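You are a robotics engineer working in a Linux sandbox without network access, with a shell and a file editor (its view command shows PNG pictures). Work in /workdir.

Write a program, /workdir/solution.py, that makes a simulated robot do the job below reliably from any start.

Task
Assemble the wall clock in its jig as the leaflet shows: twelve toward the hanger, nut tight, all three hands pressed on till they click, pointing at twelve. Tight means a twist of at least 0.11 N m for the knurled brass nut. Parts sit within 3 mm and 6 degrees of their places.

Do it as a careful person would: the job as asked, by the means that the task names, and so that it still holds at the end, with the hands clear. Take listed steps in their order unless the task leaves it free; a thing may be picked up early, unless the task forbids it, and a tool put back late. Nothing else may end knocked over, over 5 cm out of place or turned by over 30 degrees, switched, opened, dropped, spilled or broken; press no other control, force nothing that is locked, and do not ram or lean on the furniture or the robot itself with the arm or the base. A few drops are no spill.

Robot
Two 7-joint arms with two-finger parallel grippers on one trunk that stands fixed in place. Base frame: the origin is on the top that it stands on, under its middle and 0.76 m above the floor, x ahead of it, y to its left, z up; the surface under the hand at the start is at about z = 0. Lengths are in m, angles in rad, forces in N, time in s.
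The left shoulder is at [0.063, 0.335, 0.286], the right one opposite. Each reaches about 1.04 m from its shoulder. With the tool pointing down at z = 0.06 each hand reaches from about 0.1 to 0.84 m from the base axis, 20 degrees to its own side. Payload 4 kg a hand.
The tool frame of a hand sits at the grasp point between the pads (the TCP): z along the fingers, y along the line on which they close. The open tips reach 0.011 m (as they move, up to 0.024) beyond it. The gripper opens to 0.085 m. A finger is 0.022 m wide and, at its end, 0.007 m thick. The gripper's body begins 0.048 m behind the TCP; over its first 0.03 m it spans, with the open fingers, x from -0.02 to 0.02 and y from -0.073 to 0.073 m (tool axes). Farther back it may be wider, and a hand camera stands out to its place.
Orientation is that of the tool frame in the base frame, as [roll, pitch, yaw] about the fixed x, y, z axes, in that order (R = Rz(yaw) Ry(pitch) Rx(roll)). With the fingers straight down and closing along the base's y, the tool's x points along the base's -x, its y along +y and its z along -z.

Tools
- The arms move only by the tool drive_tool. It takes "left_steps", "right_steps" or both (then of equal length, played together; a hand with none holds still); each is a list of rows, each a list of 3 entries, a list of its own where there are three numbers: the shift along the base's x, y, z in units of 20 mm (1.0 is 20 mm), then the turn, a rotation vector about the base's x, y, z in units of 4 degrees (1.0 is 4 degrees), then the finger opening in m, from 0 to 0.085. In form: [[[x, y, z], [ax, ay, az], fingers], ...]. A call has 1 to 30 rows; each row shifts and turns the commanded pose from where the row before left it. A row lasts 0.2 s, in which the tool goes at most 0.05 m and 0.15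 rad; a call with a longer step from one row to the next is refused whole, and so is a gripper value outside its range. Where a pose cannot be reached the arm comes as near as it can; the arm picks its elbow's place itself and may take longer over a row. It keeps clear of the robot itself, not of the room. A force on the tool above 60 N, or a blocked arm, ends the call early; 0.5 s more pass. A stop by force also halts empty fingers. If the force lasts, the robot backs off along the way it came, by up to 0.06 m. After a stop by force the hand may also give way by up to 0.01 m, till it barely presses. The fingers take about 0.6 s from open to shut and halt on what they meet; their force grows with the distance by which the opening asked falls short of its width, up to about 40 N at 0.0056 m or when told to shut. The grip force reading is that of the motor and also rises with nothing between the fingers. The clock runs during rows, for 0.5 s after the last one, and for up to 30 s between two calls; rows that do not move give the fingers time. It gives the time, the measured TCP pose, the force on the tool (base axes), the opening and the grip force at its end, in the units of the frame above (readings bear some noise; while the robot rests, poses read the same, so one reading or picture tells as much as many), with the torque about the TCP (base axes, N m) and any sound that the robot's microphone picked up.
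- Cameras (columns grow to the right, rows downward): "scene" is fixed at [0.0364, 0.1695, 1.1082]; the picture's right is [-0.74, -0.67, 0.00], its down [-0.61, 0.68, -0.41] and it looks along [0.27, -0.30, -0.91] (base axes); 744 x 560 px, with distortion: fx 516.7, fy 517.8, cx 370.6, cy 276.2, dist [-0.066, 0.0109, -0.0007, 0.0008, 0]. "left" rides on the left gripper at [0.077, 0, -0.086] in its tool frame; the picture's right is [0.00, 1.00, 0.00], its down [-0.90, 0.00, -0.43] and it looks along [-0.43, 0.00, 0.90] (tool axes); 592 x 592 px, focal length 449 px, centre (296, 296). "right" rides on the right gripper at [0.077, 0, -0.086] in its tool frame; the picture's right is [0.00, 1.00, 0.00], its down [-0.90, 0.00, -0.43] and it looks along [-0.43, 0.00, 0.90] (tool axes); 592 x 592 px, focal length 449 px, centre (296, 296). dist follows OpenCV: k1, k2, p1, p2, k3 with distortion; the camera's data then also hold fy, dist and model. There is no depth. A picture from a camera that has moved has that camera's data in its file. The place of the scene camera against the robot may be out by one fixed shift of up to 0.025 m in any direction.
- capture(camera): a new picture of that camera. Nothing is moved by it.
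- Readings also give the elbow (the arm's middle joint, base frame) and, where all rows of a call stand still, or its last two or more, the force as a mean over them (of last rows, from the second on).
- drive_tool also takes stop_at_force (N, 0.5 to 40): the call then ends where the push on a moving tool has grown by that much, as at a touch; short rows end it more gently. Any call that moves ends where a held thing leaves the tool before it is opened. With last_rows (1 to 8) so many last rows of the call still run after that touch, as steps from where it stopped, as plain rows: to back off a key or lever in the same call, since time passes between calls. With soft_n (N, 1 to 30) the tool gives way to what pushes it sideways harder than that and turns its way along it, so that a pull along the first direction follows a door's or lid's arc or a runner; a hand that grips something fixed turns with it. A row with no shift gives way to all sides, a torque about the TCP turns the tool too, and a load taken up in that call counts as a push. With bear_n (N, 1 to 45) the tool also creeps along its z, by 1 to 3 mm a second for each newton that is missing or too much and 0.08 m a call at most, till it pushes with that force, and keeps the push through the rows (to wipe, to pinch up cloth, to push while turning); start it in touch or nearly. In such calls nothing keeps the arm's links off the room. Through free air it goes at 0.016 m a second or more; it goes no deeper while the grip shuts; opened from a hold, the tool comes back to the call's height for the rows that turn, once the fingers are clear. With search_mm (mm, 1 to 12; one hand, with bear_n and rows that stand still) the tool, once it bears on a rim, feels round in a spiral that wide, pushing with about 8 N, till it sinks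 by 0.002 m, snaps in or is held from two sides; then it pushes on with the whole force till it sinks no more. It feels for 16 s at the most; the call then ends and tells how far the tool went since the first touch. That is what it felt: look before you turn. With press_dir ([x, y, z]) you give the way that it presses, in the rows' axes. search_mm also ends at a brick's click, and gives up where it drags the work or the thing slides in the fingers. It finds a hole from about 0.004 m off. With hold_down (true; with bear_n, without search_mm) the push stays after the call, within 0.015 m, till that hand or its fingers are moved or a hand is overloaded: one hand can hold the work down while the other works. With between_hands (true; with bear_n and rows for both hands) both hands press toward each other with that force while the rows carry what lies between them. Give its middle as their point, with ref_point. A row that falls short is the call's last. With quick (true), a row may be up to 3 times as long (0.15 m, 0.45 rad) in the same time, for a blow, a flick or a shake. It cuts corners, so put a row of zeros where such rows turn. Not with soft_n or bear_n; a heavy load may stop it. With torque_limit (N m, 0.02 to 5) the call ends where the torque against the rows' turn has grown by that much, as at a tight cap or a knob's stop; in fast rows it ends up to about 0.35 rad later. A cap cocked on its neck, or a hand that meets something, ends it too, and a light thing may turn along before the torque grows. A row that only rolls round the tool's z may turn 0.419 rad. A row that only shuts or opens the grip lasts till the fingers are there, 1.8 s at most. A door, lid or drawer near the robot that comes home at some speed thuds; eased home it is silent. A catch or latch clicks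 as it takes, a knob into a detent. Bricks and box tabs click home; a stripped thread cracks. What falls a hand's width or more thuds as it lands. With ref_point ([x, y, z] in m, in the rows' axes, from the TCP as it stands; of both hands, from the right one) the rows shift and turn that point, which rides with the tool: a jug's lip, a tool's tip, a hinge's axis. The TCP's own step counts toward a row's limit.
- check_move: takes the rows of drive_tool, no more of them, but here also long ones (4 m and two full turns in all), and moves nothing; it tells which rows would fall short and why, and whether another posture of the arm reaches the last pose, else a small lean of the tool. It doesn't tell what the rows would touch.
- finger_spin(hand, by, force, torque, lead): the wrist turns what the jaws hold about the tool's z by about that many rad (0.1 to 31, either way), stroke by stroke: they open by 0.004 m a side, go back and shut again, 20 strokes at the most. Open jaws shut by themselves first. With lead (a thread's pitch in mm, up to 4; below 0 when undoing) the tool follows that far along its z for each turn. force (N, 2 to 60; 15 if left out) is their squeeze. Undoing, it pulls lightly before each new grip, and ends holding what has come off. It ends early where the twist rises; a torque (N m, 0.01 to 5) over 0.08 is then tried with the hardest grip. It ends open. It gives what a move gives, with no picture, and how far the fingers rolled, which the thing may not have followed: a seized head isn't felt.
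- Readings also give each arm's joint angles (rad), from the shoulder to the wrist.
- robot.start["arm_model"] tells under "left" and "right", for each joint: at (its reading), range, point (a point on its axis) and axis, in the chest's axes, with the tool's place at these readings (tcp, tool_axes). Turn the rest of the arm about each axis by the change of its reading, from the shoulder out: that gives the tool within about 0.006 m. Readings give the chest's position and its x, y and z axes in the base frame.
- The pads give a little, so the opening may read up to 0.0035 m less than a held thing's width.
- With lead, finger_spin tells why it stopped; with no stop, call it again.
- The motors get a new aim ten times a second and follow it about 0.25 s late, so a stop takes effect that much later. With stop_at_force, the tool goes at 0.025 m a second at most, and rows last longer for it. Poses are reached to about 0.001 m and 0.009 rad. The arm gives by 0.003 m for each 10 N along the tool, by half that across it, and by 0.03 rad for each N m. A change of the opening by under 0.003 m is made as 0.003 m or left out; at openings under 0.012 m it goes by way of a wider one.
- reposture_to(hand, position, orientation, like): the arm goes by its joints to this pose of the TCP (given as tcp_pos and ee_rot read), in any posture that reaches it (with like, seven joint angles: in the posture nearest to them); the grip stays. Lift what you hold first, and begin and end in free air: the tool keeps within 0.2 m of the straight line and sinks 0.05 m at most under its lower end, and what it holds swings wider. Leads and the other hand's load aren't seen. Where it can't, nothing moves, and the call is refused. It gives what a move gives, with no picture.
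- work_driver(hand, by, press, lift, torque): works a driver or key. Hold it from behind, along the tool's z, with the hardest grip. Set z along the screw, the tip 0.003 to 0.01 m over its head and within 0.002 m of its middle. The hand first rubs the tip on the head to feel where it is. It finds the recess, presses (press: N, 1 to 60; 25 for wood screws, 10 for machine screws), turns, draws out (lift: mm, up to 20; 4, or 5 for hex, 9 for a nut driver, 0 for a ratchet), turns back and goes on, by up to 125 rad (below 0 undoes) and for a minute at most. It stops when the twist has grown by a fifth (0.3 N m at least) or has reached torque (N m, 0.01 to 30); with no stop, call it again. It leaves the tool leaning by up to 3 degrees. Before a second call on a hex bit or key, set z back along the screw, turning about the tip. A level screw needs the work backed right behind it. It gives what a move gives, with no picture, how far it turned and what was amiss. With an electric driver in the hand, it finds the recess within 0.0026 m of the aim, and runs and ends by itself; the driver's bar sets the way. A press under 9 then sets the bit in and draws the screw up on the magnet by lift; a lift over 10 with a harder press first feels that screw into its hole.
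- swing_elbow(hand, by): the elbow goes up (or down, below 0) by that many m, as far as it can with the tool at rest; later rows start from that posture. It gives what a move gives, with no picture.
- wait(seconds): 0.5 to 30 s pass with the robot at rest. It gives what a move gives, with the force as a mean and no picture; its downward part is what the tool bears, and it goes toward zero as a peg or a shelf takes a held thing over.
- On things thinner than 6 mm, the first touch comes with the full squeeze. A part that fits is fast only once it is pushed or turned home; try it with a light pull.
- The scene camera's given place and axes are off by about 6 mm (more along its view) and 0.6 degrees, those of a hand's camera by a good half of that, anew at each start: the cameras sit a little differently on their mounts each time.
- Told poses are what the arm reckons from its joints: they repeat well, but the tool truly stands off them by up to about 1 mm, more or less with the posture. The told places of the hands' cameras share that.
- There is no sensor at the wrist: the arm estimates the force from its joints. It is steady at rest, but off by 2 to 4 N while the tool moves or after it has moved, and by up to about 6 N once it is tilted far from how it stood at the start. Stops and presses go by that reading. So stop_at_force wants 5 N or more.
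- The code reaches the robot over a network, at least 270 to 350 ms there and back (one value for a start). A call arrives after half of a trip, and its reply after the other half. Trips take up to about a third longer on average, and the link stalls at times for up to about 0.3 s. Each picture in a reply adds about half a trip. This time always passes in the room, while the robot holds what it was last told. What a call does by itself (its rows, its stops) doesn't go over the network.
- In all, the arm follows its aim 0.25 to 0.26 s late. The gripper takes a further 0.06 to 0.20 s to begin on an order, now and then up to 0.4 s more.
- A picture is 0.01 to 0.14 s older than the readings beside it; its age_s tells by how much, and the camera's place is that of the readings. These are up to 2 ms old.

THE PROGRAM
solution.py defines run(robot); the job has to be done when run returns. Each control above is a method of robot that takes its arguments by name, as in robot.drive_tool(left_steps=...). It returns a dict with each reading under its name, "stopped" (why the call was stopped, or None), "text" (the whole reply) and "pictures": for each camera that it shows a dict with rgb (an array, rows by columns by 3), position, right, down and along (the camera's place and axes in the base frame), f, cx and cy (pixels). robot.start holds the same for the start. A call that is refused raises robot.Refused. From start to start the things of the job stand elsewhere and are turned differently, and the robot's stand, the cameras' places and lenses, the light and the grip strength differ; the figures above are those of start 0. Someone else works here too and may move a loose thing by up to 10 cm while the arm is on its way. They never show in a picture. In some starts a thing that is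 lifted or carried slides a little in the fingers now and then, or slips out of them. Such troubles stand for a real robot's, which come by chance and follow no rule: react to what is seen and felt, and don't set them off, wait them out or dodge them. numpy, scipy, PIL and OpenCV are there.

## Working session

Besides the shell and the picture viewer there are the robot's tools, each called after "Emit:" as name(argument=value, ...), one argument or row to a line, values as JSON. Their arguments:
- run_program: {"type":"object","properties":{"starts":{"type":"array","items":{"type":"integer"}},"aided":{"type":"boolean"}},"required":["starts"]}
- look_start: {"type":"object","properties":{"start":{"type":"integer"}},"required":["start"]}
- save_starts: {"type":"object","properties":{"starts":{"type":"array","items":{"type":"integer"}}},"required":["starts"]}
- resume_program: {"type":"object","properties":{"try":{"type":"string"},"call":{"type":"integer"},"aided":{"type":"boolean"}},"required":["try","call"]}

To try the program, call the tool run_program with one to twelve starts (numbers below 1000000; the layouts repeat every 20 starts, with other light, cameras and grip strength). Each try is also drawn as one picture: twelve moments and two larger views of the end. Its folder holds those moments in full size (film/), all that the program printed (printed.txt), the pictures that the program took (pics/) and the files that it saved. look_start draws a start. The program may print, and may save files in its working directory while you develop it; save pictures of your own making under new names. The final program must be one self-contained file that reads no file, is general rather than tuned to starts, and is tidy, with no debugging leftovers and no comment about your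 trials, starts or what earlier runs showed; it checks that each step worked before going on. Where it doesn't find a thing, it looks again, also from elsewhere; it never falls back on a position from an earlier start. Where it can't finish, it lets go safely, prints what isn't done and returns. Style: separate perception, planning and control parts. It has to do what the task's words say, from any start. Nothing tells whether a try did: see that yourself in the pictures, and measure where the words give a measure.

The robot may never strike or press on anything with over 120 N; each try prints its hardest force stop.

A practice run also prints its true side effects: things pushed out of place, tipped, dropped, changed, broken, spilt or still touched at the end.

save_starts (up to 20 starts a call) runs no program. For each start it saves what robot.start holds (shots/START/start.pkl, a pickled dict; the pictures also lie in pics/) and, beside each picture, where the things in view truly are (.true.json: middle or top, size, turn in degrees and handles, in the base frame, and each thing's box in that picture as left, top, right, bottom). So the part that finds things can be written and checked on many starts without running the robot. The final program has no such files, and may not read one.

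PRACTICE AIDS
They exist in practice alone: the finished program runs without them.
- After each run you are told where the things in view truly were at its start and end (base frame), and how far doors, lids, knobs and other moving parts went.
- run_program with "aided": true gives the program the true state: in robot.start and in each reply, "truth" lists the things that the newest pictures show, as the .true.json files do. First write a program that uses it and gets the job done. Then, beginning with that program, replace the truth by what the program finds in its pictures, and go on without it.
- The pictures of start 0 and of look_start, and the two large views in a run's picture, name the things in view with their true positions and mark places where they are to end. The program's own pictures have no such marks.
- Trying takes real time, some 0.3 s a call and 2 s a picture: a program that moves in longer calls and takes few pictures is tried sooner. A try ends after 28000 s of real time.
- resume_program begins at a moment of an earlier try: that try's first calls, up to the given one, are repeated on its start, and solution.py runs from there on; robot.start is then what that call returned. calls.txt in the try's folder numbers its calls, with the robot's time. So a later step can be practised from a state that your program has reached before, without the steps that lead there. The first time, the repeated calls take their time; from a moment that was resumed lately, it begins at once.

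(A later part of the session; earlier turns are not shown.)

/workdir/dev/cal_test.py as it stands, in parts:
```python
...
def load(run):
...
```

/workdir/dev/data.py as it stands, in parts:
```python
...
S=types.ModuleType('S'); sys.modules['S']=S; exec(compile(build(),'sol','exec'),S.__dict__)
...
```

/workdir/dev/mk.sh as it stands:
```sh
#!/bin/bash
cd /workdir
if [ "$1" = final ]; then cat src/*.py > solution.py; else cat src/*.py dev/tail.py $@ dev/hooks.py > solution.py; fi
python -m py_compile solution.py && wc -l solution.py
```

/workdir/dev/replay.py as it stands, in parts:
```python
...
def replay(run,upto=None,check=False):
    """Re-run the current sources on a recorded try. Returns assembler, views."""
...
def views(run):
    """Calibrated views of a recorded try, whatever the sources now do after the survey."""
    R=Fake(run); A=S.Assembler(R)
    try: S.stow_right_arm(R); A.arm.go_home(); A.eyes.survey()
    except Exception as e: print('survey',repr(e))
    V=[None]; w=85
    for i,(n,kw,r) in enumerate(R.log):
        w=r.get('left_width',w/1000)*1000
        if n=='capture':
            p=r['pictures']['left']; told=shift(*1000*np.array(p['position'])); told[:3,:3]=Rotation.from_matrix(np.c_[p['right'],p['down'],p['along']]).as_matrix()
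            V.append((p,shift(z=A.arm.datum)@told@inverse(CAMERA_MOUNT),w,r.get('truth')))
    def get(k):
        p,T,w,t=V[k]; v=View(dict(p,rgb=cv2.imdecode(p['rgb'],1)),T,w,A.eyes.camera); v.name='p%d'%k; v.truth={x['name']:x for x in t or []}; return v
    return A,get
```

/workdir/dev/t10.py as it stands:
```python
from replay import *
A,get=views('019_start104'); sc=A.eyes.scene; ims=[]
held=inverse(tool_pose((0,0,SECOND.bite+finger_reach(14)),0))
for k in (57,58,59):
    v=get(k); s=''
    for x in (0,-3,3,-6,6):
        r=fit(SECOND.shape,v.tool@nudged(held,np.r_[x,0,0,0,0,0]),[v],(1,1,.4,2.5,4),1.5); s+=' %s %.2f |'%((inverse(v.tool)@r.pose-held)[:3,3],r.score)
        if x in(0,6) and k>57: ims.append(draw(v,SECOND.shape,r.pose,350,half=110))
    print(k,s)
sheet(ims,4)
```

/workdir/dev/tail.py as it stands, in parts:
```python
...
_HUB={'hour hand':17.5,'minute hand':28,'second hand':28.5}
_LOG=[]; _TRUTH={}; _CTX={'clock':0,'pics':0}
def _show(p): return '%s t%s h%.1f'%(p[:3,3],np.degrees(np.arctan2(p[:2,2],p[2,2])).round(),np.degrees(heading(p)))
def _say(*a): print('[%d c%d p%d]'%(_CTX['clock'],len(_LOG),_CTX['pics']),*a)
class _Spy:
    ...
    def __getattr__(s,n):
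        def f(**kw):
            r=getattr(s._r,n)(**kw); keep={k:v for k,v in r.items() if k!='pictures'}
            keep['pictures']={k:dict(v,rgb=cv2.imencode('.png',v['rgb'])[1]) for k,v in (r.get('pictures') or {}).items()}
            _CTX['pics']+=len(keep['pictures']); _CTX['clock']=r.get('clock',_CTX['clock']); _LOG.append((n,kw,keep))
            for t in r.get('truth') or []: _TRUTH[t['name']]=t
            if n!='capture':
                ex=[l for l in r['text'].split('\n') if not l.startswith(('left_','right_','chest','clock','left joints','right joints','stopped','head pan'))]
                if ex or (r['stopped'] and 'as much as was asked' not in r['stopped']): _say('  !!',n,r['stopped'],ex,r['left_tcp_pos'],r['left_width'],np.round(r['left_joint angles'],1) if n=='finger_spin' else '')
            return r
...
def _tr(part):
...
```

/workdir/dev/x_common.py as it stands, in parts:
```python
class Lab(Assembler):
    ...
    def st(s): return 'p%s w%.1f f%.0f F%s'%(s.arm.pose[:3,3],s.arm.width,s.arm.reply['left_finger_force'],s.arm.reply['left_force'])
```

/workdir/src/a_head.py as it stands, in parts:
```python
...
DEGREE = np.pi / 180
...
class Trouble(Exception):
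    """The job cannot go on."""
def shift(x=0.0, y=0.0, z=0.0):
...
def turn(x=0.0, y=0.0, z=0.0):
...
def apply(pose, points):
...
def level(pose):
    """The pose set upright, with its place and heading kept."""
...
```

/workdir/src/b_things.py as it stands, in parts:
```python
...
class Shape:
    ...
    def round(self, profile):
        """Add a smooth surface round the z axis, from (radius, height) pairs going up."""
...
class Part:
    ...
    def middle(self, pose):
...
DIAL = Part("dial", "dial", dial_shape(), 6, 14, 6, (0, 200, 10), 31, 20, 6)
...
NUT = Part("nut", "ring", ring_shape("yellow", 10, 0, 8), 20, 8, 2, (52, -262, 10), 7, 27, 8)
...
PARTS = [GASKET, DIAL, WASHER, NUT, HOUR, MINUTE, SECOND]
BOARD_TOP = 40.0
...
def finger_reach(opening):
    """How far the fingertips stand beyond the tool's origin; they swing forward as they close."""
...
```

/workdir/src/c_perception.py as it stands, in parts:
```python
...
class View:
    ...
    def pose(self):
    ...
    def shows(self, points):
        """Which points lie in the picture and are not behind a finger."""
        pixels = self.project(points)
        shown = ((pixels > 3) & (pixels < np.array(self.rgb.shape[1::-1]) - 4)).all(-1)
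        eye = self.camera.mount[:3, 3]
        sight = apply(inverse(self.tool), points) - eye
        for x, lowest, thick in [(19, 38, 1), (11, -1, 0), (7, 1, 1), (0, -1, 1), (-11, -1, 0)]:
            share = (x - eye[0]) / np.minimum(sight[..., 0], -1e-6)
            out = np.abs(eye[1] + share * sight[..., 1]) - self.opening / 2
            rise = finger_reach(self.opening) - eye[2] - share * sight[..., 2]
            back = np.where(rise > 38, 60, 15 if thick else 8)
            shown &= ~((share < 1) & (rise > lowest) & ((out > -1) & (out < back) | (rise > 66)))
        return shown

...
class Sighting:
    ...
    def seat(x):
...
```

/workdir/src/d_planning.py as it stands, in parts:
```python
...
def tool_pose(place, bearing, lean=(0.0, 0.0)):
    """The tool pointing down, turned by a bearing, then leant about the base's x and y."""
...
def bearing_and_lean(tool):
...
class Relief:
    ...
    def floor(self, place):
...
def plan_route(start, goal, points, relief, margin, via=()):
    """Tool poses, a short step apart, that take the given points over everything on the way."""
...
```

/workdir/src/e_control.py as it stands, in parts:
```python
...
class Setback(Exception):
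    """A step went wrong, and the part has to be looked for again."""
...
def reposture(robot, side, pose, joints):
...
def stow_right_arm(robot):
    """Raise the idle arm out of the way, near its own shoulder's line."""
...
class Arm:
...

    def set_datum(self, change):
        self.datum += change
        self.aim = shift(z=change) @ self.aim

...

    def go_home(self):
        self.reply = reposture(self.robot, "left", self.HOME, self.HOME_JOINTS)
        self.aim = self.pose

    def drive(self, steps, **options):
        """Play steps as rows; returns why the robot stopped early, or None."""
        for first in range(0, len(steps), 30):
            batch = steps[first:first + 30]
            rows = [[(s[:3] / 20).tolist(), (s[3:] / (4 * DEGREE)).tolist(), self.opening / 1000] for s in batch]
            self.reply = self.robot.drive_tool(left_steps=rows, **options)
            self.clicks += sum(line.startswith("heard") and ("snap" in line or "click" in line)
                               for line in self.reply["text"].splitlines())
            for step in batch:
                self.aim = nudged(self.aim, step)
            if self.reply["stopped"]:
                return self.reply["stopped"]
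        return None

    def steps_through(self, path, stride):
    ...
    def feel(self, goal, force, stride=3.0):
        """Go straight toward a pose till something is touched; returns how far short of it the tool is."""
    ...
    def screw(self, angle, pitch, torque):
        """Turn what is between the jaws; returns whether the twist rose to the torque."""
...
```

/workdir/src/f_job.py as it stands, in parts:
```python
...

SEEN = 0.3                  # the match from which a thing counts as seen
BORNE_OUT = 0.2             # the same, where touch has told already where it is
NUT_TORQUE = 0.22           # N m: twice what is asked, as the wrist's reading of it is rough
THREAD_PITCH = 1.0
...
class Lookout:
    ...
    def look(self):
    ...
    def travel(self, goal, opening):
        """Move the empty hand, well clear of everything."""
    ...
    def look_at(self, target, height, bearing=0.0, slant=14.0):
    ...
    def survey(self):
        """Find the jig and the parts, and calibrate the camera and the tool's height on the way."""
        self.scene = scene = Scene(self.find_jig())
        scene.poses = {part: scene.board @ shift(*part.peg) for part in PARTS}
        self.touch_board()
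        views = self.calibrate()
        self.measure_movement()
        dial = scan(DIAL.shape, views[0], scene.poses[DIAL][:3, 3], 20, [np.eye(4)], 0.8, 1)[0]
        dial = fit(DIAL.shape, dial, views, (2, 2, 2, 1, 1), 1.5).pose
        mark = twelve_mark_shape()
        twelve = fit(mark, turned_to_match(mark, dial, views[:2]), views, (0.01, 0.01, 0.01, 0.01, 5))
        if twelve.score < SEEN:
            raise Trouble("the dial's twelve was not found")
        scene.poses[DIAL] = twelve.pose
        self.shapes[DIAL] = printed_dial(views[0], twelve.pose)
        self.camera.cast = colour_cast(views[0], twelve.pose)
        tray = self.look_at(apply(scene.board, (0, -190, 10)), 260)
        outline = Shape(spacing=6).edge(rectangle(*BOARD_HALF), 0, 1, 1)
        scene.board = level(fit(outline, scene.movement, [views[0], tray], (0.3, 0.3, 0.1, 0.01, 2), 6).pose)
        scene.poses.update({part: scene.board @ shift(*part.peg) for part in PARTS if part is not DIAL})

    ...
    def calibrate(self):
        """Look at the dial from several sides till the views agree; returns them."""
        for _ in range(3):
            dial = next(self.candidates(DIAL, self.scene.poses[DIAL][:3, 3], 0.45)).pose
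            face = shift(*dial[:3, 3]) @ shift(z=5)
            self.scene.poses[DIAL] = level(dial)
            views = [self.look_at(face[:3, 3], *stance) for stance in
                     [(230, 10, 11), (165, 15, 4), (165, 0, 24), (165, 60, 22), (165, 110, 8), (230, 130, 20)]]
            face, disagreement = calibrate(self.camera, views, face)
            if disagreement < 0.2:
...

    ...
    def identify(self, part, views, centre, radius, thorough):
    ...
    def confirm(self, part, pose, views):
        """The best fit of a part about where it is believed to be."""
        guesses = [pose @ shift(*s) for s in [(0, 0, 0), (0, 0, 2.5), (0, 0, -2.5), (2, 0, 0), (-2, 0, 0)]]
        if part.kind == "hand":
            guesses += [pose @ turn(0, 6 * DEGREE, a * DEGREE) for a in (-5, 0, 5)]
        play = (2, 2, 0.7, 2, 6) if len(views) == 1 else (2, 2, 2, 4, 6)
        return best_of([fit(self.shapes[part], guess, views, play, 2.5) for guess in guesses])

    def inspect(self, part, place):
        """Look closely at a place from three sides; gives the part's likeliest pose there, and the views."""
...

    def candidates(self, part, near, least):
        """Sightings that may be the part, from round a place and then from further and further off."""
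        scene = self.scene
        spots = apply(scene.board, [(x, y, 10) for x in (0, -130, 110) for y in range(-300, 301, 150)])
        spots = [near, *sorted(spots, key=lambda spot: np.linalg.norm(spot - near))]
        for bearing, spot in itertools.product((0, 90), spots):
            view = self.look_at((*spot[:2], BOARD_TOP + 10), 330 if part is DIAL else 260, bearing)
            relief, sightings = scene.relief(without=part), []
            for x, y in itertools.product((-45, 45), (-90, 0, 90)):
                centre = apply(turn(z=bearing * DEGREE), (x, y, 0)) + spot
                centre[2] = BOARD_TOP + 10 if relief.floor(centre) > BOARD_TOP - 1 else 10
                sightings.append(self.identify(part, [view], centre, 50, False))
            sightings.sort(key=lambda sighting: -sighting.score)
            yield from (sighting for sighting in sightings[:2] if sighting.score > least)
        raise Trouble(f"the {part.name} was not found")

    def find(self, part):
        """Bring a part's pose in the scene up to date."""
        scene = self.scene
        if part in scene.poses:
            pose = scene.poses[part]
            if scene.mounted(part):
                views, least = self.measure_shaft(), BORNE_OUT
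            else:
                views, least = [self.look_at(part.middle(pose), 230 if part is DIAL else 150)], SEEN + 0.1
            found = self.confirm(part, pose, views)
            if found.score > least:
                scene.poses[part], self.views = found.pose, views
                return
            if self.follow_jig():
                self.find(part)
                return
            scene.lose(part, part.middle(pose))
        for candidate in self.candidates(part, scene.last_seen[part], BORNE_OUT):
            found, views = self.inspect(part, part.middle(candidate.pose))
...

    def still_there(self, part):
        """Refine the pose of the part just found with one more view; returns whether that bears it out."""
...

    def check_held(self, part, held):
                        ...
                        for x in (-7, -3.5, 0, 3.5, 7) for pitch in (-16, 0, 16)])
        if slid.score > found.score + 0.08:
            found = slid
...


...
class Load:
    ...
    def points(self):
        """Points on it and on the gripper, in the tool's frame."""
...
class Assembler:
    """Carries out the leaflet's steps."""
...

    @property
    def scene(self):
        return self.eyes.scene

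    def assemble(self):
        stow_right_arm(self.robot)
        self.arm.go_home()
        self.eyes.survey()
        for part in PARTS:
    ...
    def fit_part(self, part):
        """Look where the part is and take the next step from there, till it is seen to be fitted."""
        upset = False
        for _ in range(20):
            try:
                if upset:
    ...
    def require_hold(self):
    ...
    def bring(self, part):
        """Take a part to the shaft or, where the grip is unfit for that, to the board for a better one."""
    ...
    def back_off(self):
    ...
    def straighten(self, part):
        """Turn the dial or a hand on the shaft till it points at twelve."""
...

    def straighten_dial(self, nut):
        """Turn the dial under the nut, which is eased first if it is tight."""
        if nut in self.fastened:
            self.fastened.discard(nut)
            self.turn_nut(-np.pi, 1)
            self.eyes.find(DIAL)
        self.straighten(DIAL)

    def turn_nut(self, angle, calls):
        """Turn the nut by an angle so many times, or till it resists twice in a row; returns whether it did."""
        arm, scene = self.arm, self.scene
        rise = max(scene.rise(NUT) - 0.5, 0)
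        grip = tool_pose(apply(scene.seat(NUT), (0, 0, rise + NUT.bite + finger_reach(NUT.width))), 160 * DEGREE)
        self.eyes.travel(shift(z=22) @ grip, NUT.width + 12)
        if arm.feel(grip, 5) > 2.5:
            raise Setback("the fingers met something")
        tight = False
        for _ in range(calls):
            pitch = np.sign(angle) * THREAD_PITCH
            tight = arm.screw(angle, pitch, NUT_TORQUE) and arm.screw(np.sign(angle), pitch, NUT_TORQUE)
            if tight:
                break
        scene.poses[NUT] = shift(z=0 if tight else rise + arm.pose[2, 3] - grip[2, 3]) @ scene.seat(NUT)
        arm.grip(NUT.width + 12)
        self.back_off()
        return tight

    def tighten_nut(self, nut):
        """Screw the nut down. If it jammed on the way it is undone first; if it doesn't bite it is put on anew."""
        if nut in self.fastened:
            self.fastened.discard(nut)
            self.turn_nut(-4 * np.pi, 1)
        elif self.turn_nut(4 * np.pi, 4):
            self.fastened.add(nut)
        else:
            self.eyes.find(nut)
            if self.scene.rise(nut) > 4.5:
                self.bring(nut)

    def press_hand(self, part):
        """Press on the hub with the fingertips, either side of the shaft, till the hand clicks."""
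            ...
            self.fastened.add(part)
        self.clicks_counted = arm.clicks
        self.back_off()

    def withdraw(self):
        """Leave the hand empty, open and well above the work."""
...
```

View /workdir/view/a.png

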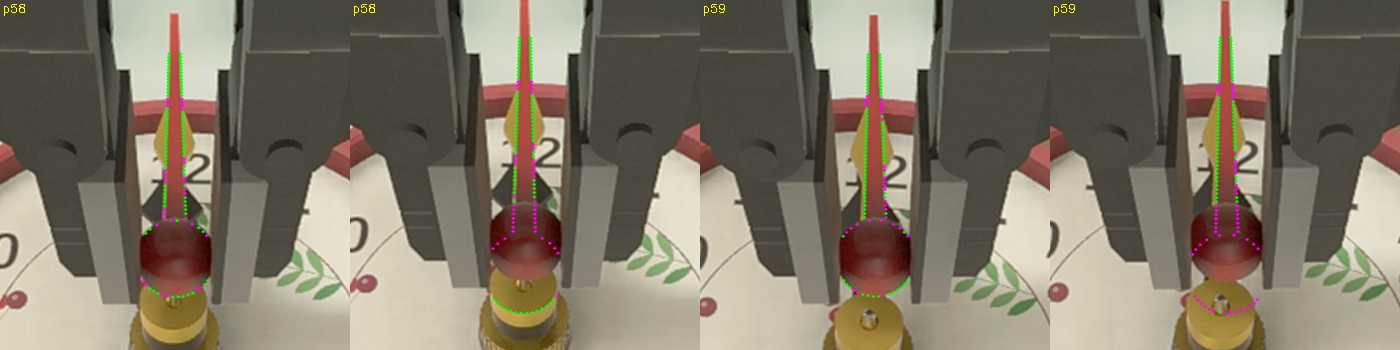

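```bash
cd /workdir && python - <<'E'
def sub(s,a,b):
    assert s.count(a)==1,(s.count(a),a); return s.replace(a,b)
p='src/c_perception.py'; s=open(p).read()
s=sub(s,'''            rise = finger_reach(self.opening) - eye[2] - share * sight[..., 2]
''','''            depth = eye[2] + share * sight[..., 2]
            rise = finger_reach(self.opening) - depth
''')
s=sub(s,"| (rise > 66)))","| (depth < -47.5)))")
open(p,'w').write(s)

p='src/e_control.py'; s=open(p).read()
s=sub(s,'''    def set_datum(''','''    @property
    def at_ease(self):
        """Whether the joints are still about as at home, with the elbow up and the wrist not wound round."""
        joints = self.reply["left_joint angles"]
        winding = joints[6] + bearing_and_lean(self.pose)[0] - self.HOME_JOINTS[6]
        return joints[1] > 0 and abs(joints[2]) < 0.7 and abs(winding) < 1.5

    def set_datum(''')
s=sub(s,'''    def go_home(self):
        self.reply = reposture(self.robot, "left", self.HOME, self.HOME_JOINTS)
        self.aim = self.pose
''','''    def go_home(self):
        """Go straight up clear of the work, and from there by the joints to the home posture."""
        if self.aim[2, 3] < 230:
            self.drive(self.steps_through([shift(z=230 - self.aim[2, 3]) @ self.aim], 30))
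        self.reply = reposture(self.robot, "left", self.HOME, self.HOME_JOINTS)
        self.aim, self.settled = self.pose, False
''')
s=sub(s,'''    def drive(self, steps''','''    def ease(self):
        if not self.at_ease:
            self.go_home()

    def drive(self, steps''')
open(p,'w').write(s)

p='src/f_job.py'; s=open(p).read()
s=sub(s,"NUT_TORQUE = 0.22           # N m: twice what is asked, as the wrist's reading of it is rough","NUT_TORQUE = 0.16           # N m; more than is asked, as the wrist's reading of it is rough")
s=sub(s,"slid.score > found.score + 0.08","slid.score > 1.5 * found.score + 0.03")
s=sub(s,'''        views = self.calibrate()
''','''        views = self.calibrate()
        self.arm.ease()
''')
a=s.index('    def candidates('); b=s.index('    def find(self')
s=s[:a]+'''    def candidates(self, part, near, least):
        """Sightings that may be the part, from round a place and then from further and further off."""
        scene = self.scene
        spots = apply(scene.board, [(x, y, 10) for x in (0, -120, 100) for y in range(-300, 301, 150)])
        spots = sorted(spots, key=lambda spot: np.linalg.norm(spot - near))
        for bearing, spot in [(0, near), (90, near), (170, near), *itertools.product([0], spots)]:
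            self.arm.ease()
            view = self.look_at((*spot[:2], BOARD_TOP + 10), 330 if part is DIAL else 260, bearing)
            relief, sightings = scene.relief(without=part), []
            for x, y in [(0, 0)] if part is DIAL else itertools.product((-45, 45), (-90, 0, 90)):
                centre = apply(turn(z=bearing * DEGREE), (x, y, 0)) + spot
                centre[2] = BOARD_TOP + 10 if relief.floor(centre) > BOARD_TOP - 1 else 10
                sightings.append(self.identify(part, [view], centre, 110 if part is DIAL else 50, False))
            sightings.sort(key=lambda sighting: -sighting.score)
            yield from (sighting for sighting in sightings[:2] if sighting.score > least)

    def search(self, part):
        """Look for a lost part; gives it, and the views that show it."""
        near, tried = self.scene.last_seen[part], []
        for candidate in self.candidates(part, near, BORNE_OUT):
            place = part.middle(candidate.pose)
            if any(np.linalg.norm((place - other)[:2]) < 15 for other in tried):
                continue
            found, views = self.inspect(part, place)
            if found.score > SEEN:
                return found, views
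            tried.append(place)
            if len(tried) == 10:
                break
        raise Trouble(f"the {part.name} was not found")

'''+s[b:]
a=s.index('        for candidate in self.candidates(part, scene.last_seen'); b=s.index('    def still_there(')
s=s[:a]+'''        found, self.views = self.search(part)
        scene.poses[part] = found.pose

'''+s[b:]
s=sub(s,'''            dial = next(self.candidates(DIAL, self.scene.poses[DIAL][:3, 3], 0.45)).pose
            face = shift(*dial[:3, 3]) @ shift(z=5)
            self.scene.poses[DIAL] = level(dial)
''','''            dial = next(self.candidates(DIAL, self.scene.poses[DIAL][:3, 3], 0.4), None)
            if dial is None:
                raise Trouble("the dial was not found")
            face = shift(*dial.pose[:3, 3]) @ shift(z=5)
            self.scene.poses[DIAL] = level(dial.pose)
''')
s=sub(s,"SEEN = 0.3                  #","SEEN = 0.27                 #")
s=sub(s,'''                upset = False
                self.eyes.find(part)''','''                upset = False
                self.arm.ease()
                self.eyes.find(part)''')
a=s.index('    def straighten_dial('); b=s.index('    def press_hand(')
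s=s[:a]+'''    def straighten_dial(self, nut):
        """Turn the dial under the nut, which is eased first if it is tight."""
        if nut in self.fastened:
            self.undo_nut(0.5)
            self.eyes.find(DIAL)
        self.straighten(DIAL)

    def reach_round_nut(self):
        scene = self.scene
        height = max(scene.rise(NUT) - 0.5, 0) + NUT.bite + finger_reach(NUT.width)
        grip = tool_pose(apply(scene.seat(NUT), (0, 0, height)), 100 * DEGREE)
        self.eyes.travel(shift(z=22) @ grip, NUT.width + 12)
        if self.arm.feel(grip, 5) > 2.5:
            raise Setback("the fingers met something")

    def leave_nut(self):
        self.arm.grip(NUT.width + 12)
        self.arm.go_home()

    def undo_nut(self, turns):
        self.fastened.discard(NUT)
        self.reach_round_nut()
        self.arm.screw(-2 * np.pi * turns, -THREAD_PITCH, 2 * NUT_TORQUE)
        self.leave_nut()

    def tighten_nut(self, nut):
        """Screw the nut down till it resists three times in a row.

        One that jammed on the way is undone first, and one that doesn't bite is put on anew.
        """
        if nut in self.fastened:
            self.undo_nut(2)
        self.reach_round_nut()
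        to_go, stops = 2 * np.pi * (max(self.scene.rise(nut), 0) / THREAD_PITCH + 1), 0
        while to_go > 0 and stops < 3:
            angle = 0.6 if stops else min(to_go, 4 * np.pi)
            resisted, rolled = self.arm.screw(angle, THREAD_PITCH, NUT_TORQUE)
            stops = stops + 1 if resisted else 0
            to_go -= 0 if resisted else rolled
        self.leave_nut()
        self.scene.poses[nut] = self.scene.seat(nut)
        if stops == 3:
            self.fastened.add(nut)
            return
        self.eyes.find(nut)
        if self.scene.rise(nut) > 4.5:
            self.bring(nut)

'''+s[b:]
s=sub(s,'''            resisted, rolled = self.arm.screw(angle, THREAD_PITCH, NUT_TORQUE)
            stops = stops + 1 if resisted else 0
            to_go -= 0 if resisted else rolled
''','''            stops = stops + 1 if self.arm.screw(angle, THREAD_PITCH, NUT_TORQUE) else 0
            to_go -= min(angle, 0.2) if stops else angle
''')
s=sub(s,"angle = 0.6 if stops else min(to_go, 4 * np.pi)","angle = 0.6 if stops else np.clip(to_go, 0.6, 4 * np.pi)")
s=sub(s,'''        self.clicks_counted = arm.clicks
        self.back_off()
''','''        self.clicks_counted = arm.clicks
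        arm.grip(13)
        self.back_off()
''')
s=sub(s,'''        guesses = [pose @ shift(*s) for s in [(0, 0, 0), (0, 0, 2.5), (0, 0, -2.5), (2, 0, 0), (-2, 0, 0)]]
''','''        guesses = [pose @ shift(*s) for s in [(0, 0, 0), (0, 0, 2.5), (0, 0, -2.5), (2, 0, 0), (-2, 0, 0)]]
        if part is NUT:
            guesses += [pose @ shift(z=z) for z in (-5, 5)]
''')
open(p,'w').write(s)
E
dev/mk.sh; python dev/t10.py
```

```text
1656 solution.py
survey End('25 reposture_to')
57  [0.8 0.1 0.2] 0.11 | [-2.2  0.1  0.2] 0.09 | [ 3.3 -0.   0.2] 0.60 | [-4.9  0.1  0.3] 0.13 | [ 6.3 -0.   0.1] 0.34 |
58  [0.  0.2 0.1] 0.22 | [-1.8  0.2  0.2] 0.09 | [3.3 0.2 0.1] 0.40 | [-5.1  0.6  0.2] 0.10 | [6.2 0.1 0.1] 0.15 |
59  [ 0.1 -0.2  0.1] 0.23 | [-2.4 -0.3  0.2] 0.06 | [ 3.2 -0.1  0.2] 0.51 | [-5.4 -0.3  0.1] 0.09 | [ 6.7 -0.2  0.2] 0.13 |
```

```bash
cd /workdir && python - <<'E'
p='dev/replay.py'; s=open(p).read()
s=s.replace("    try: S.stow_right_arm(R); A.arm.go_home()","    A.arm.ease=lambda: (A.arm.go_home() if any(x[0]=='reposture_to' for x in R.log[R.i:R.i+2]) else None)\n    try: S.stow_right_arm(R); A.arm.go_home()")
open(p,'w').write(s)
p='dev/tail.py'; s=open(p).read()
s=s.replace("        def f(**kw):\n","        def f(**kw):\n            if _CTX['clock']>_LIMIT[0] or time.process_time()>_LIMIT[1]: raise RuntimeError('out of time')\n",1)
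s=s.replace("_LOG=[];","_LIMIT=[1700,700]; _LOG=[];")
s=s.replace("            if n!='capture':","            if n=='reposture_to' and len(_LOG)>2: _say('  home')\n            if n!='capture':")
s=s.replace("if ex or (r['stopped']","if n=='finger_spin' and not r['stopped'] and kw['by']>12: pass\n                elif ex or (r['stopped']")
open(p,'w').write(s)
E
cat > dev/x_drop.py <<'E'

_DROPPED=set(); _carry=Assembler.carry
def _dropping(s,goal,via=()):
    part=s.load.part
    rng=np.random.default_rng(int(abs(s.robot.start['left_tcp_pos'][0])*1e5+s.eyes.camera.cast[1]*0)+PARTS.index(part)+_SEED)
    if part in _DROPPED or rng.random()>_SHARE.get(part.name,1): _DROPPED.add(part); return _carry(s,goal,via)
    _DROPPED.add(part)
    route=plan_route(s.arm.aim,goal,s.load.points(),s.scene.relief(),7,via); k=max(1,int(len(route)*rng.uniform(0.1,0.92)))
    steps=s.arm.steps_through(route[:k+2],12); w=s.arm.opening
    row=lambda st,o:[(st[:3]/20).tolist(),(st[3:]/(4*DEGREE)).tolist(),o/1000]
    rows=[row(st,w) for st in steps[:-2]]+[row(st,s.load.width+14) for st in steps[-2:]]
    for i in range(0,len(rows),30): s.arm.reply=s.robot.drive_tool(left_steps=rows[i:i+30])
    s.arm.aim=s.arm.pose; s.arm.grip(0); s.eyes.look(); _say('DROP',part.name,'%d/%d'%(k,len(route)),'from',(s.arm.pose@s.load.held)[:3,3],_tr(part))
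    s.require_hold()
Assembler.carry=_dropping
_SEED=0; _SHARE={}
E
dev/mk.sh dev/x_drop.py; python dev/t10.py
```

```text
1675 solution.py
57  [-0.   0.1  0. ] 0.63 | [-2.8  0.1  0.1] 0.12 | [3.2 0.1 0. ] 0.28 | [-5.5  0.1  0.2] 0.13 | [ 5.7  0.  -0. ] 0.03 |
58  [-0.1  0.2  0. ] 0.44 | [-3.5  0.2  0.1] 0.21 | [3.3 0.2 0.1] 0.09 | [-5.2  0.2  0.2] 0.15 | [6.8 0.3 0.1] 0.56 |
59  [-0.1  0.   0.1] 0.52 | [-3.3 -0.1  0.1] 0.20 | [ 3.7 -0.   0.1] 0.06 | [-5.1 -0.   0.2] 0.14 | [ 6.6 -0.1  0.1] 0.11 |
```

Emit:
run_program(
  starts=[100,102,103],
  aided=true,
)

```text
start 100: the program ran to its end; ended at 1056 s after 441 calls; force stops 0; side effects: none; picture: runs/021_start100/film.png
truly, at the start (base frame, m): rubber gasket middle [0.357, -0.055, 0.054], turned -90.0 degrees; berry clock dial middle [0.305, 0.28, 0.057], turned -55.0 degrees; steel washer middle [0.357, -0.12, 0.053], turned -90.0 degrees; knurled brass nut middle [0.357, -0.182, 0.054], turned -90.0 degrees; hour hand middle [0.261, -0.055, 0.057], turned -90.0 degrees; minute hand middle [0.271, -0.119, 0.057], turned -90.0 degrees; second hand middle [0.272, -0.182, 0.058], turned -90.0 degrees; leaflet middle [0.63, -0.165, 0.373], turned -90.0 degrees; drying box plug middle [0.42, -0.498, 0.16], turned -180.0 degrees; drying box knob middle [0.494, -0.304, 0.08], turned to -35.0 degrees (shut -35.0, open 35.0); drying box door middle [0.501, -0.126, 0.127], turned to 0.0 degrees (shut 0.0, open 110.0); clock movement middle [0.318, 0.08, 0.066], turned -90.0 degrees; press screw middle [0.72, 0.27, 0.203], turned to 0.0 degrees (shut 0.0, open 1620.0); clock work board middle [0.305, 0.08, 0.03], turned -90.0 degrees; drying box cord middle [0.472, -0.44, 0.031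]; press ram middle [0.72, 0.25, 0.101], slid to 0.0 (shut 0.0, open 0.036)
truly, at the end (base frame, m): berry clock dial middle [0.305, 0.08, 0.067], turned -91.0 degrees; knurled brass nut middle [0.305, 0.08, 0.071], turned -109.0 degrees; hour hand middle [0.269, -0.028, 0.043], turned 138.0 degrees; minute hand middle [0.271, -0.119, 0.057], turned -90.0 degrees; second hand middle [0.272, -0.182, 0.058], turned -90.0 degrees; clock work board middle [0.305, 0.08, 0.03], turned -90.0 degrees; drying box door middle [0.501, -0.126, 0.127], turned to 0.0 degrees (shut 0.0, open 110.0); leaflet middle [0.63, -0.165, 0.373], turned -90.0 degrees; drying box knob middle [0.494, -0.304, 0.08], turned to -35.0 degrees (shut -35.0, open 35.0)
truly, parts that move: drying box knob turns from -35 (shut) to 35 (open) degrees: -35 at the start, -35 to -35 on the way, -35 at the end; drying box door turns from 0 (shut) to 110 (open) degrees: 0 at the start, 0 to 0 on the way, 0 at the end; press screw turns from 0 (shut) to 1620 (open) degrees: 0 at the start, 0 to 0 on the way, 0 at the end; press ram slides from 0 (shut) to 36 (open) mm: 0 at the start, 0 to 0 on the way, 0 at the end; press plate slides from 0 (shut) to 14 (open) mm: -0 at the start, -0 to -0 on the way, -0 at the end
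spare 0.9', array([17,  0,  5]), np.False_)
[968 c388 p111]  confirm hour hand 2 [258.7 -40.5  45.5] t[178. 180.] h32.6 0.44  TRUE [289.7 -21.5] z40 h213 t180
hour hand: the fingers missed it; trying again
[980 c396 p112]  grasp hour hand (array([272.7, -30.4,  63.4]), array([46.6,  0. , -0. ]), 'cost 12.7 open 19 spare 1.0', array([17,  0,  5]), np.False_)
[984 c398 p113]  confirm hour hand 2 [258.8 -40.5  45.3] t[178. 180.] h36.2 0.43  TRUE [288.2 -19.7] z40 h216 t180
[988 c400 p113]   feel 5 short 1.2 F [-0.1, 1.2, 3.7]
hour hand: the fingers missed it; trying again
[997 c406 p114]  grasp hour hand (array([271.8, -27.2,  63.4]), array([43.8,  0. , -0. ]), 'cost 13.6 open 19 spare 0.8', array([17,  0,  5]), np.False_)
[1000 c408 p115]  confirm hour hand 2 [256.6 -41.3  45.9] t[ 177. -180.] h43.4 0.41  TRUE [283.8 -17.1] z40 h223 t180
hour hand: the fingers missed it; trying again
[1013 c416 p116]  grasp hour hand (array([268.9, -30.1,  63.4]), array([53.9,  0. , -0. ]), 'cost 13.8 open 13 spare 1.3', array([17,  0,  5]), np.False_)
[1017 c418 p117]  confirm hour hand 2 [256.4 -41.8  45.9] t[177. 180.] h43.4 0.42  TRUE [282.8 -17.1] z40 h223 t180
[1021 c420 p117]   feel 5 short 6.0 F [0.0, 0.7, 1.8]
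hour hand: the fingers met something; trying again
[1027 c425 p118]  confirm hour hand 1 [256.4 -41.8  45.8] t[177. 180.] h44.3 0.42  TRUE [282.6 -16.8] z40 h224 t180
[1027 c425 p118]  grasp hour hand (array([270.8, -27.1,  63.4]), array([54.3,  0. , -0. ]), 'cost 13.7 open 19 spare 0.9', array([17,  0,  5]), np.False_)
[1031 c427 p119]  confirm hour hand 2 [256.2 -41.8  45.7] t[177. 180.] h44.0 0.40  TRUE [282.6 -16.8] z40 h224 t180
[1035 c429 p119]   feel 5 short 1.0 F [0.1, -0.8, 2.1]
hour hand: the fingers missed it; trying again
[1044 c435 p120]  grasp hour hand (array([268.3, -25.7,  63.4]), array([57.7,  0. , -0. ]), 'cost 13.7 open 19 spare 1.1', array([17,  0,  5]), np.False_)
[1048 c437 p121]  confirm hour hand 2 [254.6 -41.2  46. ] t[178. 180.] h47.2 0.42  TRUE [279.9 -15.2] z40 h227 t180
hour hand: the fingers missed it; trying again
Stopped: the hour hand could not be fitted
[1055 c441 p121]   !! drive_tool stopped in row 2 (left hand): the held thing left the tool; the commanded pose is now the measured one [] [0.2691, -0.0253, 0.1084] 0.0 
Could not withdraw the hand: stopped in row 2 (left hand): the held thing left the tool; the commanded pose is now the measured one
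Not fitted: hour hand, minute hand, second hand
[1055 c441 p121] end cpu 153

start 102: the program ran to its end; ended at 698 s after 332 calls; force stops 0; side effects: ck gasket is still touched; dryer door is still touched; picture: runs/021_start102/film.png
truly, at the start (base frame, m): rubber gasket middle [0.307, -0.005, 0.054], turned -90.0 degrees; berry clock dial middle [0.255, 0.33, 0.057], turned -55.0 degrees; steel washer middle [0.307, -0.07, 0.053], turned -90.0 degrees; knurled brass nut middle [0.307, -0.132, 0.054], turned -90.0 degrees; hour hand middle [0.21, -0.005, 0.057], turned -90.0 degrees; minute hand middle [0.221, -0.069, 0.057], turned -90.0 degrees; second hand middle [0.221, -0.132, 0.058], turned -90.0 degrees; leaflet middle [0.58, -0.115, 0.373], turned -90.0 degrees; drying box door middle [0.451, -0.076, 0.127], turned to 0.0 degrees (shut 0.0, open 110.0); drying box knob middle [0.444, -0.254, 0.08], turned to -35.0 degrees (shut -35.0, open 35.0); drying box plug middle [0.37, -0.448, 0.16], turned 180.0 degrees; clock movement middle [0.268, 0.13, 0.066], turned -90.0 degrees; press screw middle [0.67, 0.319, 0.203], turned to 0.0 degrees (shut 0.0, open 1620.0); clock work board middle [0.255, 0.13, 0.03], turned -90.0 degrees; press ram middle [0.67, 0.3, 0.101], slid to 0.0 (shut 0.0, open 0.036); drying box cord middle [0.421, -0.39, 0.031]
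truly, at the end (base frame, m): rubber gasket middle [0.258, 0.038, 0.066], turned -179.0 degrees; steel washer middle [0.307, -0.07, 0.053], turned -90.0 degrees; knurled brass nut middle [0.307, -0.132, 0.054], turned -90.0 degrees; hour hand middle [0.211, -0.005, 0.057], turned -90.0 degrees; minute hand middle [0.221, -0.069, 0.057], turned -90.0 degrees; second hand middle [0.221, -0.132, 0.058], turned -90.0 degrees; clock movement middle [0.268, 0.129, 0.066], turned -90.0 degrees; clock work board middle [0.255, 0.13, 0.03], turned -90.0 degrees; drying box door middle [0.451, -0.076, 0.127], turned to -0.0 degrees (shut 0.0, open 110.0); leaflet middle [0.583, -0.117, 0.373], turned -91.0 degrees; drying box knob middle [0.444, -0.254, 0.08], turned to -35.0 degrees (shut -35.0, open 35.0)
truly, parts that move: drying box door turns from 0 (shut) to 110 (open) degrees: 0 at the start, 0 to 0 on the way, -0 at the end; drying box knob turns from -35 (shut) to 35 (open) degrees: -35 at the start, -35 to -35 on the way, -35 at the end; press screw turns from 0 (shut) to 1620 (open) degrees: 0 at the start, 0 to 0 on the way, 0 at the end; press ram slides from 0 (shut) to 36 (open) mm: 0 at the start, 0 to 0 on the way, 0 at the end; press plate slides from 0 (shut) to 14 (open) mm: -0 at the start, -0 to -0 on the way, -0 at the end; kitchen scale tare button slides from 0 (shut) to 2 (open) mm: -0 at the start, -0 to -0 on the way, -0 at the end
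4.]
[639 c307 p87] shaft 254.15 130.42
[641 c309 p88]  confirm gasket 1 [215.4 130.1  54.2] t[-1.  0.] h-87.2 0.29  TRUE [215. 129.] z40 h-88 t39
[649 c312 p89]   home
[668 c320 p93]  inspect gasket [215.7 129.8  52.5] t[-39.   0.] h179.5 0.48  TRUE [215. 129.] z40 h-88 t39
[668 c320 p93]  grasp gasket (array([214.6, 129.9,  78.3]), array([ 0.,  0., 20.]), 'cost 12.0 open 46 spare 1.2', array([0. , 0. , 1.5]), np.False_)
[674 c322 p94]  confirm gasket 4 [215.6 129.9  50.5] t[-39.   0.] h179.1 0.48  TRUE [215. 129.] z40 h-88 t39
[681 c327 p95]  set down [264.8  35.9  43.7] t[-16.  -1.] h179.9 [ 0.  0. 42.]
[688 c328 p95]   !! drive_tool stopped in row 13 (left hand): the arm was blocked (hand on something outside); the commanded pose is now the measured one ['the left wrist leant on something, up to 39 N', 'stops so far: 1'] [0.2676, 0.0438, 0.0824] 0.0319 
gasket: stopped in row 13 (left hand): the arm was blocked (hand on something outside); the commanded pose is now the measured one; trying again
[689 c329 p95]   !! drive_tool None ['stops so far: 1'] [0.2673, 0.0436, 0.0857] 0.0319 
[689 c329 p95]  set down [264.8  35.9  43.7] t[-16.  -1.] h179.9 [ 0.  0. 42.]
[692 c330 p95]   !! drive_tool stopped in row 2 (left hand): the arm was blocked (hand on something outside); the commanded pose is now the measured one ['the left wrist leant on something, up to 34 N', 'hardest press of base, trunk or arm so far: 33 N', 'stops so far: 2'] [0.2668, 0.0356, 0.0848] 0.0319 
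gasket: stopped in row 2 (left hand): the arm was blocked (hand on something outside); the commanded pose is now the measured one; trying again
Stopped: the gasket could not be fitted
[693 c331 p95]   !! drive_tool None ['the left wrist leant on something, up to 8 N', 'hardest press of base, trunk or arm so far: 33 N', 'stops so far: 2'] [0.2678, 0.0364, 0.087] 0.0319 
[693 c331 p95]  set down [264.8  35.9  43.7] t[-16.  -1.] h179.9 [ 0.  0. 42.]
[697 c332 p95]   !! drive_tool stopped in row 1 (left hand): the arm was blocked (hand on something outside); the commanded pose is now the measured one ['the left wrist leant on something, up to 69 N', 'hardest press of base, trunk or arm so far: 68 N', 'stops so far: 3'] [0.2668, 0.0374, 0.0873] 0.0319 
Could not withdraw the hand: stopped in row 1 (left hand): the arm was blocked (hand on something outside); the commanded pose is now the measured one
Not fitted: gasket, dial, washer, nut, hour hand, minute hand, second hand
[697 c332 p95] end cpu 133

start 103: the program ran to its end; ended at 434 s after 202 calls; force stops 0; side effects: ck washer is still touched; picture: runs/021_start103/film.png
truly, at the start (base frame, m): rubber gasket middle [0.307, -0.055, 0.054], turned -90.0 degrees; berry clock dial middle [0.255, 0.28, 0.057], turned -55.0 degrees; steel washer middle [0.307, -0.12, 0.053], turned -90.0 degrees; knurled brass nut middle [0.307, -0.182, 0.054], turned -90.0 degrees; hour hand middle [0.211, -0.055, 0.057], turned -90.0 degrees; minute hand middle [0.221, -0.119, 0.057], turned -90.0 degrees; second hand middle [0.222, -0.182, 0.058], turned -90.0 degrees; leaflet middle [0.58, -0.165, 0.373], turned -90.0 degrees; drying box plug middle [0.37, -0.498, 0.16], turned -180.0 degrees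; drying box door middle [0.451, -0.126, 0.127], turned to 0.0 degrees (shut 0.0, open 110.0); drying box knob middle [0.444, -0.304, 0.08], turned to -35.0 degrees (shut -35.0, open 35.0); drying box cord middle [0.422, -0.44, 0.031]; press screw middle [0.67, 0.27, 0.203], turned to 0.0 degrees (shut 0.0, open 1620.0); clock movement middle [0.268, 0.08, 0.066], turned -90.0 degrees; press ram middle [0.67, 0.25, 0.101], slid to 0.0 (shut 0.0, open 0.036); clock work board middle [0.255, 0.08, 0.03], turned -90.0 degrees
truly, at the end (base frame, m): berry clock dial middle [0.256, 0.08, 0.067], turned -90.0 degrees; steel washer middle [0.309, 0.191, 0.098], turned -90.0 degrees; knurled brass nut middle [0.307, -0.182, 0.054], turned -90.0 degrees; hour hand middle [0.211, -0.055, 0.057], turned -90.0 degrees; minute hand middle [0.221, -0.119, 0.057], turned -90.0 degrees; second hand middle [0.222, -0.182, 0.058], turned -90.0 degrees; clock movement middle [0.268, 0.08, 0.066], turned -90.0 degrees; clock work board middle [0.255, 0.08, 0.03], turned -90.0 degrees; leaflet middle [0.58, -0.165, 0.373], turned -90.0 degrees; mixing cup middle [0.382, 0.458, 0.035], turned -90.0 degrees; bead bowl middle [0.5, 0.44, 0.023], turned -90.0 degrees; drying box door middle [0.451, -0.126, 0.127], turned to 0.0 degrees (shut 0.0, open 110.0); press ram middle [0.67, 0.25, 0.101], slid to 0.0 (shut 0.0, open 0.036); press plate middle [0.67, 0.25, 0.069], slid to -0.0 (shut 0.0, open 0.014); paint cup middle [0.37, 0.55, 0.03], turned -90.0 degrees; press screw middle [0.67, 0.27, 0.203], turned to 0.0 degrees (shut 0.0, open 1620.0)
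truly, parts that move: drying box door turns from 0 (shut) to 110 (open) degrees: 0 at the start, 0 to 0 on the way, 0 at the end; drying box knob turns from -35 (shut) to 35 (open) degrees: -35 at the start, -35 to -35 on the way, -35 at the end; press screw turns from 0 (shut) to 1620 (open) degrees: 0 at the start, 0 to 0 on the way, 0 at the end; press ram slides from 0 (shut) to 36 (open) mm: 0 at the start, 0 to 0 on the way, 0 at the end; press plate slides from 0 (shut) to 14 (open) mm: -0 at the start, -0 to -0 on the way, -0 at the end

[402 c189 p57]  set down [304.  216.   40.6] t[-1. -1.] h-0.7 [  0.   0. -24.]
[406 c190 p57]   !! drive_tool None ['left hand out of reach, approached as far as the arm can: row 1 (row 1: joint 4 at its end (1 is at the shoulder); short by 0.007 m and 0.0 rad)'] [0.3038, 0.184, 0.1195] 0.0219 
washer: the arm fell short; trying again
[407 c191 p57]  set down [304.  216.   40.6] t[-1. -1.] h-0.7 [  0.   0. -24.]
[411 c192 p57]   !! drive_tool None ['left hand out of reach, approached as far as the arm can: row 1 (row 1: joint 4 at its end (1 is at the shoulder); short by 0.007 m and 0.0 rad)'] [0.3043, 0.1846, 0.1198] 0.0219 
washer: the arm fell short; trying again
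[412 c193 p57]  set down [304.  216.   40.6] t[-1. -1.] h-0.7 [  0.   0. -24.]
[415 c194 p57]   !! drive_tool None ['left hand out of reach, approached as far as the arm can: row 1 (row 1: joint 4 at its end (1 is at the shoulder); short by 0.007 m and 0.0 rad)'] [0.3045, 0.1862, 0.121] 0.0219 
washer: the arm fell short; trying again
[416 c195 p57]  set down [304.  216.   40.6] t[-1. -1.] h-0.7 [  0.   0. -24.]
[419 c196 p57]   !! drive_tool None ['left hand out of reach, approached as far as the arm can: row 1 (row 1: joint 4 at its end (1 is at the shoulder); short by 0.007 m and 0.0 rad)'] [0.3055, 0.1877, 0.1213] 0.0219 
washer: the arm fell short; trying again
[420 c197 p57]  set down [304.  216.   40.6] t[-1. -1.] h-0.7 [  0.   0. -24.]
[424 c198 p57]   !! drive_tool None ['left hand out of reach, approached as far as the arm can: row 1 (row 1: joint 4 at its end (1 is at the shoulder); short by 0.007 m and 0.0 rad)'] [0.3061, 0.1884, 0.1221] 0.0219 
washer: the arm fell short; trying again
[425 c199 p57]  set down [304.  216.   40.6] t[-1. -1.] h-0.7 [  0.   0. -24.]
[429 c200 p57]   !! drive_tool None ['left hand out of reach, approached as far as the arm can: row 1 (row 1: joint 4 at its end (1 is at the shoulder); short by 0.007 m and 0.0 rad)'] [0.3066, 0.1889, 0.1226] 0.0219 
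washer: the arm fell short; trying again
Stopped: the washer could not be fitted
[430 c201 p57]  set down [304.  216.   40.6] t[-1. -1.] h-0.7 [  0.   0. -24.]
[433 c202 p57]   !! drive_tool None ['left hand out of reach, approached as far as the arm can: row 1 (row 1: joint 4 at its end (1 is at the shoulder); short by 0.007 m and 0.0 rad)'] [0.3068, 0.1905, 0.1236] 0.0219 
Could not withdraw the hand: the arm fell short
Not fitted: washer, nut, hour hand, minute hand, second hand
[433 c202 p57] end cpu 125
```

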